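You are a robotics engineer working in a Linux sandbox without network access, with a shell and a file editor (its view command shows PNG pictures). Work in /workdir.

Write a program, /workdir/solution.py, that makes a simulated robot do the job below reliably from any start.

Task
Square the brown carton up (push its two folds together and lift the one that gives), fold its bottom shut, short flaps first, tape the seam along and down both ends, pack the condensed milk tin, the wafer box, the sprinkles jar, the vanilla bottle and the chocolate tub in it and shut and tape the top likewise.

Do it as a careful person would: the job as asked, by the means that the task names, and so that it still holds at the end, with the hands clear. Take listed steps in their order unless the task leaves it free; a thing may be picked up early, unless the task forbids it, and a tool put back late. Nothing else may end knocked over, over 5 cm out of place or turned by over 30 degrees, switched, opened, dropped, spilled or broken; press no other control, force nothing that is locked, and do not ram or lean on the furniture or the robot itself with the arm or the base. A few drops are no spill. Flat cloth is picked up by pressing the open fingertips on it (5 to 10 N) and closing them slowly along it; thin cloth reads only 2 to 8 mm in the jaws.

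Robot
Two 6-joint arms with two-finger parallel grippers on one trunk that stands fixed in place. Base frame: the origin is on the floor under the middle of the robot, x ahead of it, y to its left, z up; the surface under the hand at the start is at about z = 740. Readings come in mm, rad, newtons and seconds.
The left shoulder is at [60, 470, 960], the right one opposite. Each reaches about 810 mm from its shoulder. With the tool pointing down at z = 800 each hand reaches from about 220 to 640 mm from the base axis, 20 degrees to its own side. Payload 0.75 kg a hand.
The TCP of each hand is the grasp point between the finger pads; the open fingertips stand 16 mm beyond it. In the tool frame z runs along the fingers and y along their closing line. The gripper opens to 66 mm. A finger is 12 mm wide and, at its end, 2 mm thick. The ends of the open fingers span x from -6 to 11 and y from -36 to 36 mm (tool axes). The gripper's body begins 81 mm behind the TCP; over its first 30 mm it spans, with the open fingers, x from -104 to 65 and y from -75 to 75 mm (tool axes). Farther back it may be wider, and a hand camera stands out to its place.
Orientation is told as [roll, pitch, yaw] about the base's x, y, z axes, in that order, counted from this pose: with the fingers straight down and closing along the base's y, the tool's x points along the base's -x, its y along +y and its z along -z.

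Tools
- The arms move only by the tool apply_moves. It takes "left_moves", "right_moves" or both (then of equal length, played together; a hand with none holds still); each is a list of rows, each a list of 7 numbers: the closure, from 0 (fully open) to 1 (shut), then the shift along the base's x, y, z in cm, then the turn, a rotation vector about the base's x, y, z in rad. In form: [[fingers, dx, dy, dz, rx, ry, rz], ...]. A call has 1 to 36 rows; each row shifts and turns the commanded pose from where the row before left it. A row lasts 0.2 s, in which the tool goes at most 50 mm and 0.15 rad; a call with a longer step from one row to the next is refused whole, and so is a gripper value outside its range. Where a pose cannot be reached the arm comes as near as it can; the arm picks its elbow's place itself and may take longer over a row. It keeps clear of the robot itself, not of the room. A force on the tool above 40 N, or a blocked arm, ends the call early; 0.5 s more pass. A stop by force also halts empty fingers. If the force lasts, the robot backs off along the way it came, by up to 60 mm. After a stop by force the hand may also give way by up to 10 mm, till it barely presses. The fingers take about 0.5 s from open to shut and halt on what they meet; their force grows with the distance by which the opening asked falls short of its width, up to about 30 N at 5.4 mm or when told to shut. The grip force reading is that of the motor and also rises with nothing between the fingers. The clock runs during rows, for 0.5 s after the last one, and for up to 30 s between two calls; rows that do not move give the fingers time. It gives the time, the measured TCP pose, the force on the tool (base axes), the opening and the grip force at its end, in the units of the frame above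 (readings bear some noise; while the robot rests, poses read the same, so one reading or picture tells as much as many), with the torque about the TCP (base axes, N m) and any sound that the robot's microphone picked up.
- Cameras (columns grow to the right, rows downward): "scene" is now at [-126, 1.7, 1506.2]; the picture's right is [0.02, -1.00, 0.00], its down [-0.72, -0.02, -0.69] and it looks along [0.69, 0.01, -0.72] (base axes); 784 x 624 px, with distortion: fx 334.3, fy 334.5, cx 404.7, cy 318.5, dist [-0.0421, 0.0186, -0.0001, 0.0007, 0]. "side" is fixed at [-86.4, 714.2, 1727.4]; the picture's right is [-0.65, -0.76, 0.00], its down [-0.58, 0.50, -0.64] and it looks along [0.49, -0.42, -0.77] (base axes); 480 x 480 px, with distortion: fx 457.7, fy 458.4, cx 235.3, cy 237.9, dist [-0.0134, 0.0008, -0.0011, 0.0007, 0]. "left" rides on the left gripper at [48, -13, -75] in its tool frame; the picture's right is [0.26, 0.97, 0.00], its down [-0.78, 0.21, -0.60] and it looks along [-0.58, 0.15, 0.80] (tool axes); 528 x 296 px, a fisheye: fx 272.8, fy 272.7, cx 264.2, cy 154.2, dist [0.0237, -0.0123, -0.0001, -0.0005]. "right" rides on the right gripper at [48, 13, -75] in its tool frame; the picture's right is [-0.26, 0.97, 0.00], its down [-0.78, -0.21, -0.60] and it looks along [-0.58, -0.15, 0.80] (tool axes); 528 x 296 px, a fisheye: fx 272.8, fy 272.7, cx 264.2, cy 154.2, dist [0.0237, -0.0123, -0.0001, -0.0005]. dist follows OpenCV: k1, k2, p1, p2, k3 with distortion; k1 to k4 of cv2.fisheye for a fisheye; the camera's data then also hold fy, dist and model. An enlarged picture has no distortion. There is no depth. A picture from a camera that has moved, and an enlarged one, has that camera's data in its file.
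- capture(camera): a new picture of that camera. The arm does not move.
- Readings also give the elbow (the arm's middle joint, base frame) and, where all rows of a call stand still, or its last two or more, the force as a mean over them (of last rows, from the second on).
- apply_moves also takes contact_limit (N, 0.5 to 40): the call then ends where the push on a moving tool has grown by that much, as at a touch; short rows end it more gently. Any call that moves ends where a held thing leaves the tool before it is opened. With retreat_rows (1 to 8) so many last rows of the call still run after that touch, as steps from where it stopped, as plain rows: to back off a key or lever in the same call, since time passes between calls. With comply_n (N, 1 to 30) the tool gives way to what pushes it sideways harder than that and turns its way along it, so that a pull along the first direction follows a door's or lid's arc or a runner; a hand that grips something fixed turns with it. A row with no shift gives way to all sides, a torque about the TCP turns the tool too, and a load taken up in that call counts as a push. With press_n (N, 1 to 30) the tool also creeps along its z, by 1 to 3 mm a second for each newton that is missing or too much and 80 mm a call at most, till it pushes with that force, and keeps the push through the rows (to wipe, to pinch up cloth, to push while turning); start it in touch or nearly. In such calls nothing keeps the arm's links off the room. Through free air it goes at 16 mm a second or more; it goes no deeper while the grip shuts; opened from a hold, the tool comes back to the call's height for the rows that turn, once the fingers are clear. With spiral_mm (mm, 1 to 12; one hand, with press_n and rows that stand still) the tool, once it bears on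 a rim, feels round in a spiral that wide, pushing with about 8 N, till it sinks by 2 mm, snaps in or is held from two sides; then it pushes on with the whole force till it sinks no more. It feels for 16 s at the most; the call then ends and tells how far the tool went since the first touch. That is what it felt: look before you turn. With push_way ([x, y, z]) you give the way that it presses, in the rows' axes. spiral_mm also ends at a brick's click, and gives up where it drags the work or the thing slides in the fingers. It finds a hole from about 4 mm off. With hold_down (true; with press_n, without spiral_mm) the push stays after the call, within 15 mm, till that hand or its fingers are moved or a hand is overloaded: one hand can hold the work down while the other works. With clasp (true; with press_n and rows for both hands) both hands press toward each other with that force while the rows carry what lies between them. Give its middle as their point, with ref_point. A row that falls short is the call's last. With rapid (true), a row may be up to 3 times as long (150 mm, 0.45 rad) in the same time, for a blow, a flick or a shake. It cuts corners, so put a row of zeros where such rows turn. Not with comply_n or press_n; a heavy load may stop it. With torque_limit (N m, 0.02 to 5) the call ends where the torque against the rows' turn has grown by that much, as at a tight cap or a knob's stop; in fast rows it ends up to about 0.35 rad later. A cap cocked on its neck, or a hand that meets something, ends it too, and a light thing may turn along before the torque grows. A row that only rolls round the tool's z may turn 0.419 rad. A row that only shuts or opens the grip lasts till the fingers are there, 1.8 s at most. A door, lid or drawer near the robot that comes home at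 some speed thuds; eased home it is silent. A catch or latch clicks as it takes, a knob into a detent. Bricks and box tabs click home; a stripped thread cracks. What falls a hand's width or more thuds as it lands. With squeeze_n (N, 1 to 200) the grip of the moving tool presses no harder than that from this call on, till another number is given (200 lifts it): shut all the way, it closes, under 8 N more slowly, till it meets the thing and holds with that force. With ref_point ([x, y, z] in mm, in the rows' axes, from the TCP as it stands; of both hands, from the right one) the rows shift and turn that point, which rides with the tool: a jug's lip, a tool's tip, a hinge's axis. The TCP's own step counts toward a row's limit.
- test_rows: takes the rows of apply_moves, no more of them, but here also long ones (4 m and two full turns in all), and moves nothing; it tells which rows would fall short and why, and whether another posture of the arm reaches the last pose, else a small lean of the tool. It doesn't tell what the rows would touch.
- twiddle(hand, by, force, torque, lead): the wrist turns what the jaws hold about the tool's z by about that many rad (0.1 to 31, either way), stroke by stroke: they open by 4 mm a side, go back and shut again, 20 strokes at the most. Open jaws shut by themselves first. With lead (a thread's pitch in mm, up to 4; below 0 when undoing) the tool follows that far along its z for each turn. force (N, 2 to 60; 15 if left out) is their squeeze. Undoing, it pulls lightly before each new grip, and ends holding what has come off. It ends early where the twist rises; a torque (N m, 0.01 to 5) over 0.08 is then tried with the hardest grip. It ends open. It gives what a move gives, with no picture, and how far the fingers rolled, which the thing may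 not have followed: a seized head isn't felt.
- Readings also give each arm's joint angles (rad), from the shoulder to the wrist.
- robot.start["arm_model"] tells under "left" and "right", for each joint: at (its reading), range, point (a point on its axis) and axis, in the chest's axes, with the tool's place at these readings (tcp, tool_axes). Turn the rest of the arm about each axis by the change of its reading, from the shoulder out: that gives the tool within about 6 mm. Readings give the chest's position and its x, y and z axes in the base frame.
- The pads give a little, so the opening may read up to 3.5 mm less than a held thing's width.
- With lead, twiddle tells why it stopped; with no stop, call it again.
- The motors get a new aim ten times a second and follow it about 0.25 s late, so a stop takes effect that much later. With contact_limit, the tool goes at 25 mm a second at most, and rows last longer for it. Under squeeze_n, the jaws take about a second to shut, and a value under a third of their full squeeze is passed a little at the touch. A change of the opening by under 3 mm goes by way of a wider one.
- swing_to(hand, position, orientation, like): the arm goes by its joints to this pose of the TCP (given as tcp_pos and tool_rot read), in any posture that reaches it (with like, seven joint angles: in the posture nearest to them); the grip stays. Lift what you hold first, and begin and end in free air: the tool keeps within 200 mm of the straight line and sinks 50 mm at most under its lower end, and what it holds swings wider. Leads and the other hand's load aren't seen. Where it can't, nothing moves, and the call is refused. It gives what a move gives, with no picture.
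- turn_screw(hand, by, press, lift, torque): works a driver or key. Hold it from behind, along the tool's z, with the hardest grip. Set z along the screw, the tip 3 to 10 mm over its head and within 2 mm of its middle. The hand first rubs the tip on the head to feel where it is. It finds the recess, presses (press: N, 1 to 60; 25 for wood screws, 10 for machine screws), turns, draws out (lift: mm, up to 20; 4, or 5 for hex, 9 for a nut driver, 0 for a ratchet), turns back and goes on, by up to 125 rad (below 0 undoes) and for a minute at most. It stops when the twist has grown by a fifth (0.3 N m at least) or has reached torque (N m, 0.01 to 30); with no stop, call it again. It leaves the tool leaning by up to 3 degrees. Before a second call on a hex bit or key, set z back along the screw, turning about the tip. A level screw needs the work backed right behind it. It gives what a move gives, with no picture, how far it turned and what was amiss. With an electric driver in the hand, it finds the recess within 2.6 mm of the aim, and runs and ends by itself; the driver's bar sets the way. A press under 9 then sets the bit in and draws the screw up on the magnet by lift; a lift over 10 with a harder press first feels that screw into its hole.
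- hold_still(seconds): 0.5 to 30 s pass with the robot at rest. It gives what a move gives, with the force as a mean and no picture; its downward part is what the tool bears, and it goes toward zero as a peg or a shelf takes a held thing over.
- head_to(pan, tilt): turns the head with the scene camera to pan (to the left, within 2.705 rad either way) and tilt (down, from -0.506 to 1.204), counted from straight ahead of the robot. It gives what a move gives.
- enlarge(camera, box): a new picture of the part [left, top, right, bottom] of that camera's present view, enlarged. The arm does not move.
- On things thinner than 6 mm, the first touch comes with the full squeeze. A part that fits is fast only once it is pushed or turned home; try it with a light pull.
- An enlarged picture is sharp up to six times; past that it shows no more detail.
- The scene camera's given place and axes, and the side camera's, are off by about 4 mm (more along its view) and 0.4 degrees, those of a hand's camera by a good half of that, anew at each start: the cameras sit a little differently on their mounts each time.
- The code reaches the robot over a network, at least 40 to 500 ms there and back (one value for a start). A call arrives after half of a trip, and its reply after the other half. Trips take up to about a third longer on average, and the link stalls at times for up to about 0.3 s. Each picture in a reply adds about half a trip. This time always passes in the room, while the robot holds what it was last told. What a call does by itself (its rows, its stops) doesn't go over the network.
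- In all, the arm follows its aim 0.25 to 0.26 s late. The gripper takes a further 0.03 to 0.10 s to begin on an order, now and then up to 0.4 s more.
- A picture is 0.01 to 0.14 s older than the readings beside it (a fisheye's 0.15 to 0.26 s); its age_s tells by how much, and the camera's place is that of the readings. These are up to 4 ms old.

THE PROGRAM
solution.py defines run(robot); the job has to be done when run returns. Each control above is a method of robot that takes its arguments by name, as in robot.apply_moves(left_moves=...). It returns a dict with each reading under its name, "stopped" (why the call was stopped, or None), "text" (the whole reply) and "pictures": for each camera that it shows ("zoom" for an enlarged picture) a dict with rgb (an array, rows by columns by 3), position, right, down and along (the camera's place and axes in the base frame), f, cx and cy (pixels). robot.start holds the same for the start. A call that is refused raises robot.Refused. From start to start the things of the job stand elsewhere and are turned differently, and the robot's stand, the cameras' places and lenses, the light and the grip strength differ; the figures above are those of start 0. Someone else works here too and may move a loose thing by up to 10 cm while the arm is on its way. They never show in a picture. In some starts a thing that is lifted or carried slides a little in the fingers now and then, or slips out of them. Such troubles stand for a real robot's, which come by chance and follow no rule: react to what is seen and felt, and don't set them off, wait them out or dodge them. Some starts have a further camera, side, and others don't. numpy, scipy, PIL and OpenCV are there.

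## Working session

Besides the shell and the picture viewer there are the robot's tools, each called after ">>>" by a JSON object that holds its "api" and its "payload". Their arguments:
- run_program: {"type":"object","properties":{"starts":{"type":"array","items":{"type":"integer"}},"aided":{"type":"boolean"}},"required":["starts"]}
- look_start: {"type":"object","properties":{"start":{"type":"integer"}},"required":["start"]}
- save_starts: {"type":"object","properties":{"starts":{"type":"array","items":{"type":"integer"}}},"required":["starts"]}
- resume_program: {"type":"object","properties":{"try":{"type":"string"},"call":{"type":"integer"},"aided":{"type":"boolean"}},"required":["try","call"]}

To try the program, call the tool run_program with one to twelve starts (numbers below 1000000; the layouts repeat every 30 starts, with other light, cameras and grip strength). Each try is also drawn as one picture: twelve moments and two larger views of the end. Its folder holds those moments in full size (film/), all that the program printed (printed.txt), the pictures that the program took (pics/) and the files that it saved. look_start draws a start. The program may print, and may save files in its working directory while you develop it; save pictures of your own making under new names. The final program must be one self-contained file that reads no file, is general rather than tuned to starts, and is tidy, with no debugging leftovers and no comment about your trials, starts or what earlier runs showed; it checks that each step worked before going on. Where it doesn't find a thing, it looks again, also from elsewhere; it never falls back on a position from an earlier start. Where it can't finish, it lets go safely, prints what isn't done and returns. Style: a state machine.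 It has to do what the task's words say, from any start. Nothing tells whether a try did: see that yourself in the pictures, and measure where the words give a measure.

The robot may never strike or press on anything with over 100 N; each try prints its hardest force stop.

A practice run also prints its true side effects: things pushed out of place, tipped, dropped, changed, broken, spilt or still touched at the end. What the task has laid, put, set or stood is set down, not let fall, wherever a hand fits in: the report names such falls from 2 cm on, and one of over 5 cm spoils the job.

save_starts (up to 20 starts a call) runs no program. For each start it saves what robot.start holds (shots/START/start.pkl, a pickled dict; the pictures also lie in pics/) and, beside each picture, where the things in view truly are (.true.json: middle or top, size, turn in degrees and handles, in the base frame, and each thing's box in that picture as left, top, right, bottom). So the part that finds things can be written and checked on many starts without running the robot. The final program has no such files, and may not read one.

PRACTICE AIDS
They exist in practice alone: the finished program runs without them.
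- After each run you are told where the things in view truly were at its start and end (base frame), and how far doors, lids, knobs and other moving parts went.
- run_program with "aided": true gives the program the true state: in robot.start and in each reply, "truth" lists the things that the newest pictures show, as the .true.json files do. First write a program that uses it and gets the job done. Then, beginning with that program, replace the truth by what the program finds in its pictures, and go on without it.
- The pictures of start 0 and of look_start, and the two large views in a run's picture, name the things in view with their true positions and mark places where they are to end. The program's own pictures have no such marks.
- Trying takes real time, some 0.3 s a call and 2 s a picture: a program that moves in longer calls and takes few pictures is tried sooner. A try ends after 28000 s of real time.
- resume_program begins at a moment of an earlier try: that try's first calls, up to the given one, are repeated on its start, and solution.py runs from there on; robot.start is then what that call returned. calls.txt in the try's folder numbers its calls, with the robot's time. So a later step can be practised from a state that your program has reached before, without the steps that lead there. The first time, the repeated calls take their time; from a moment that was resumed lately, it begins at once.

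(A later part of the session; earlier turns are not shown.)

View /workdir/v/a.jpg

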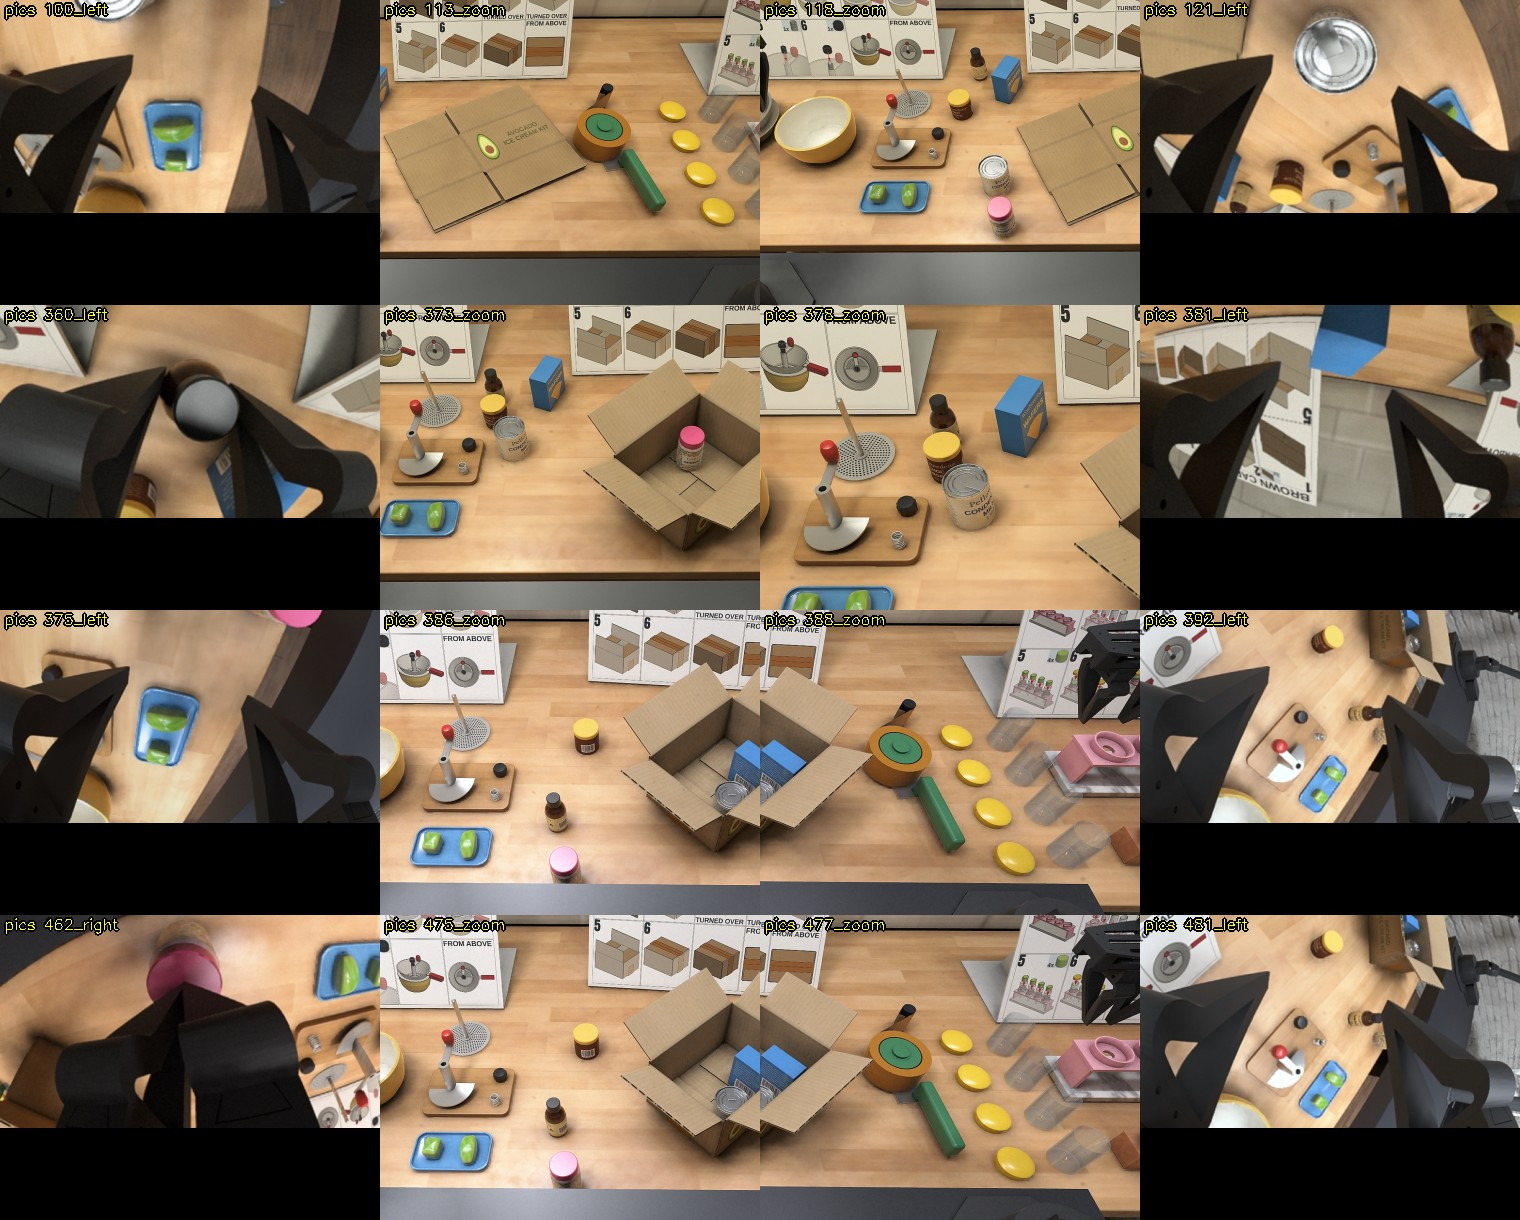

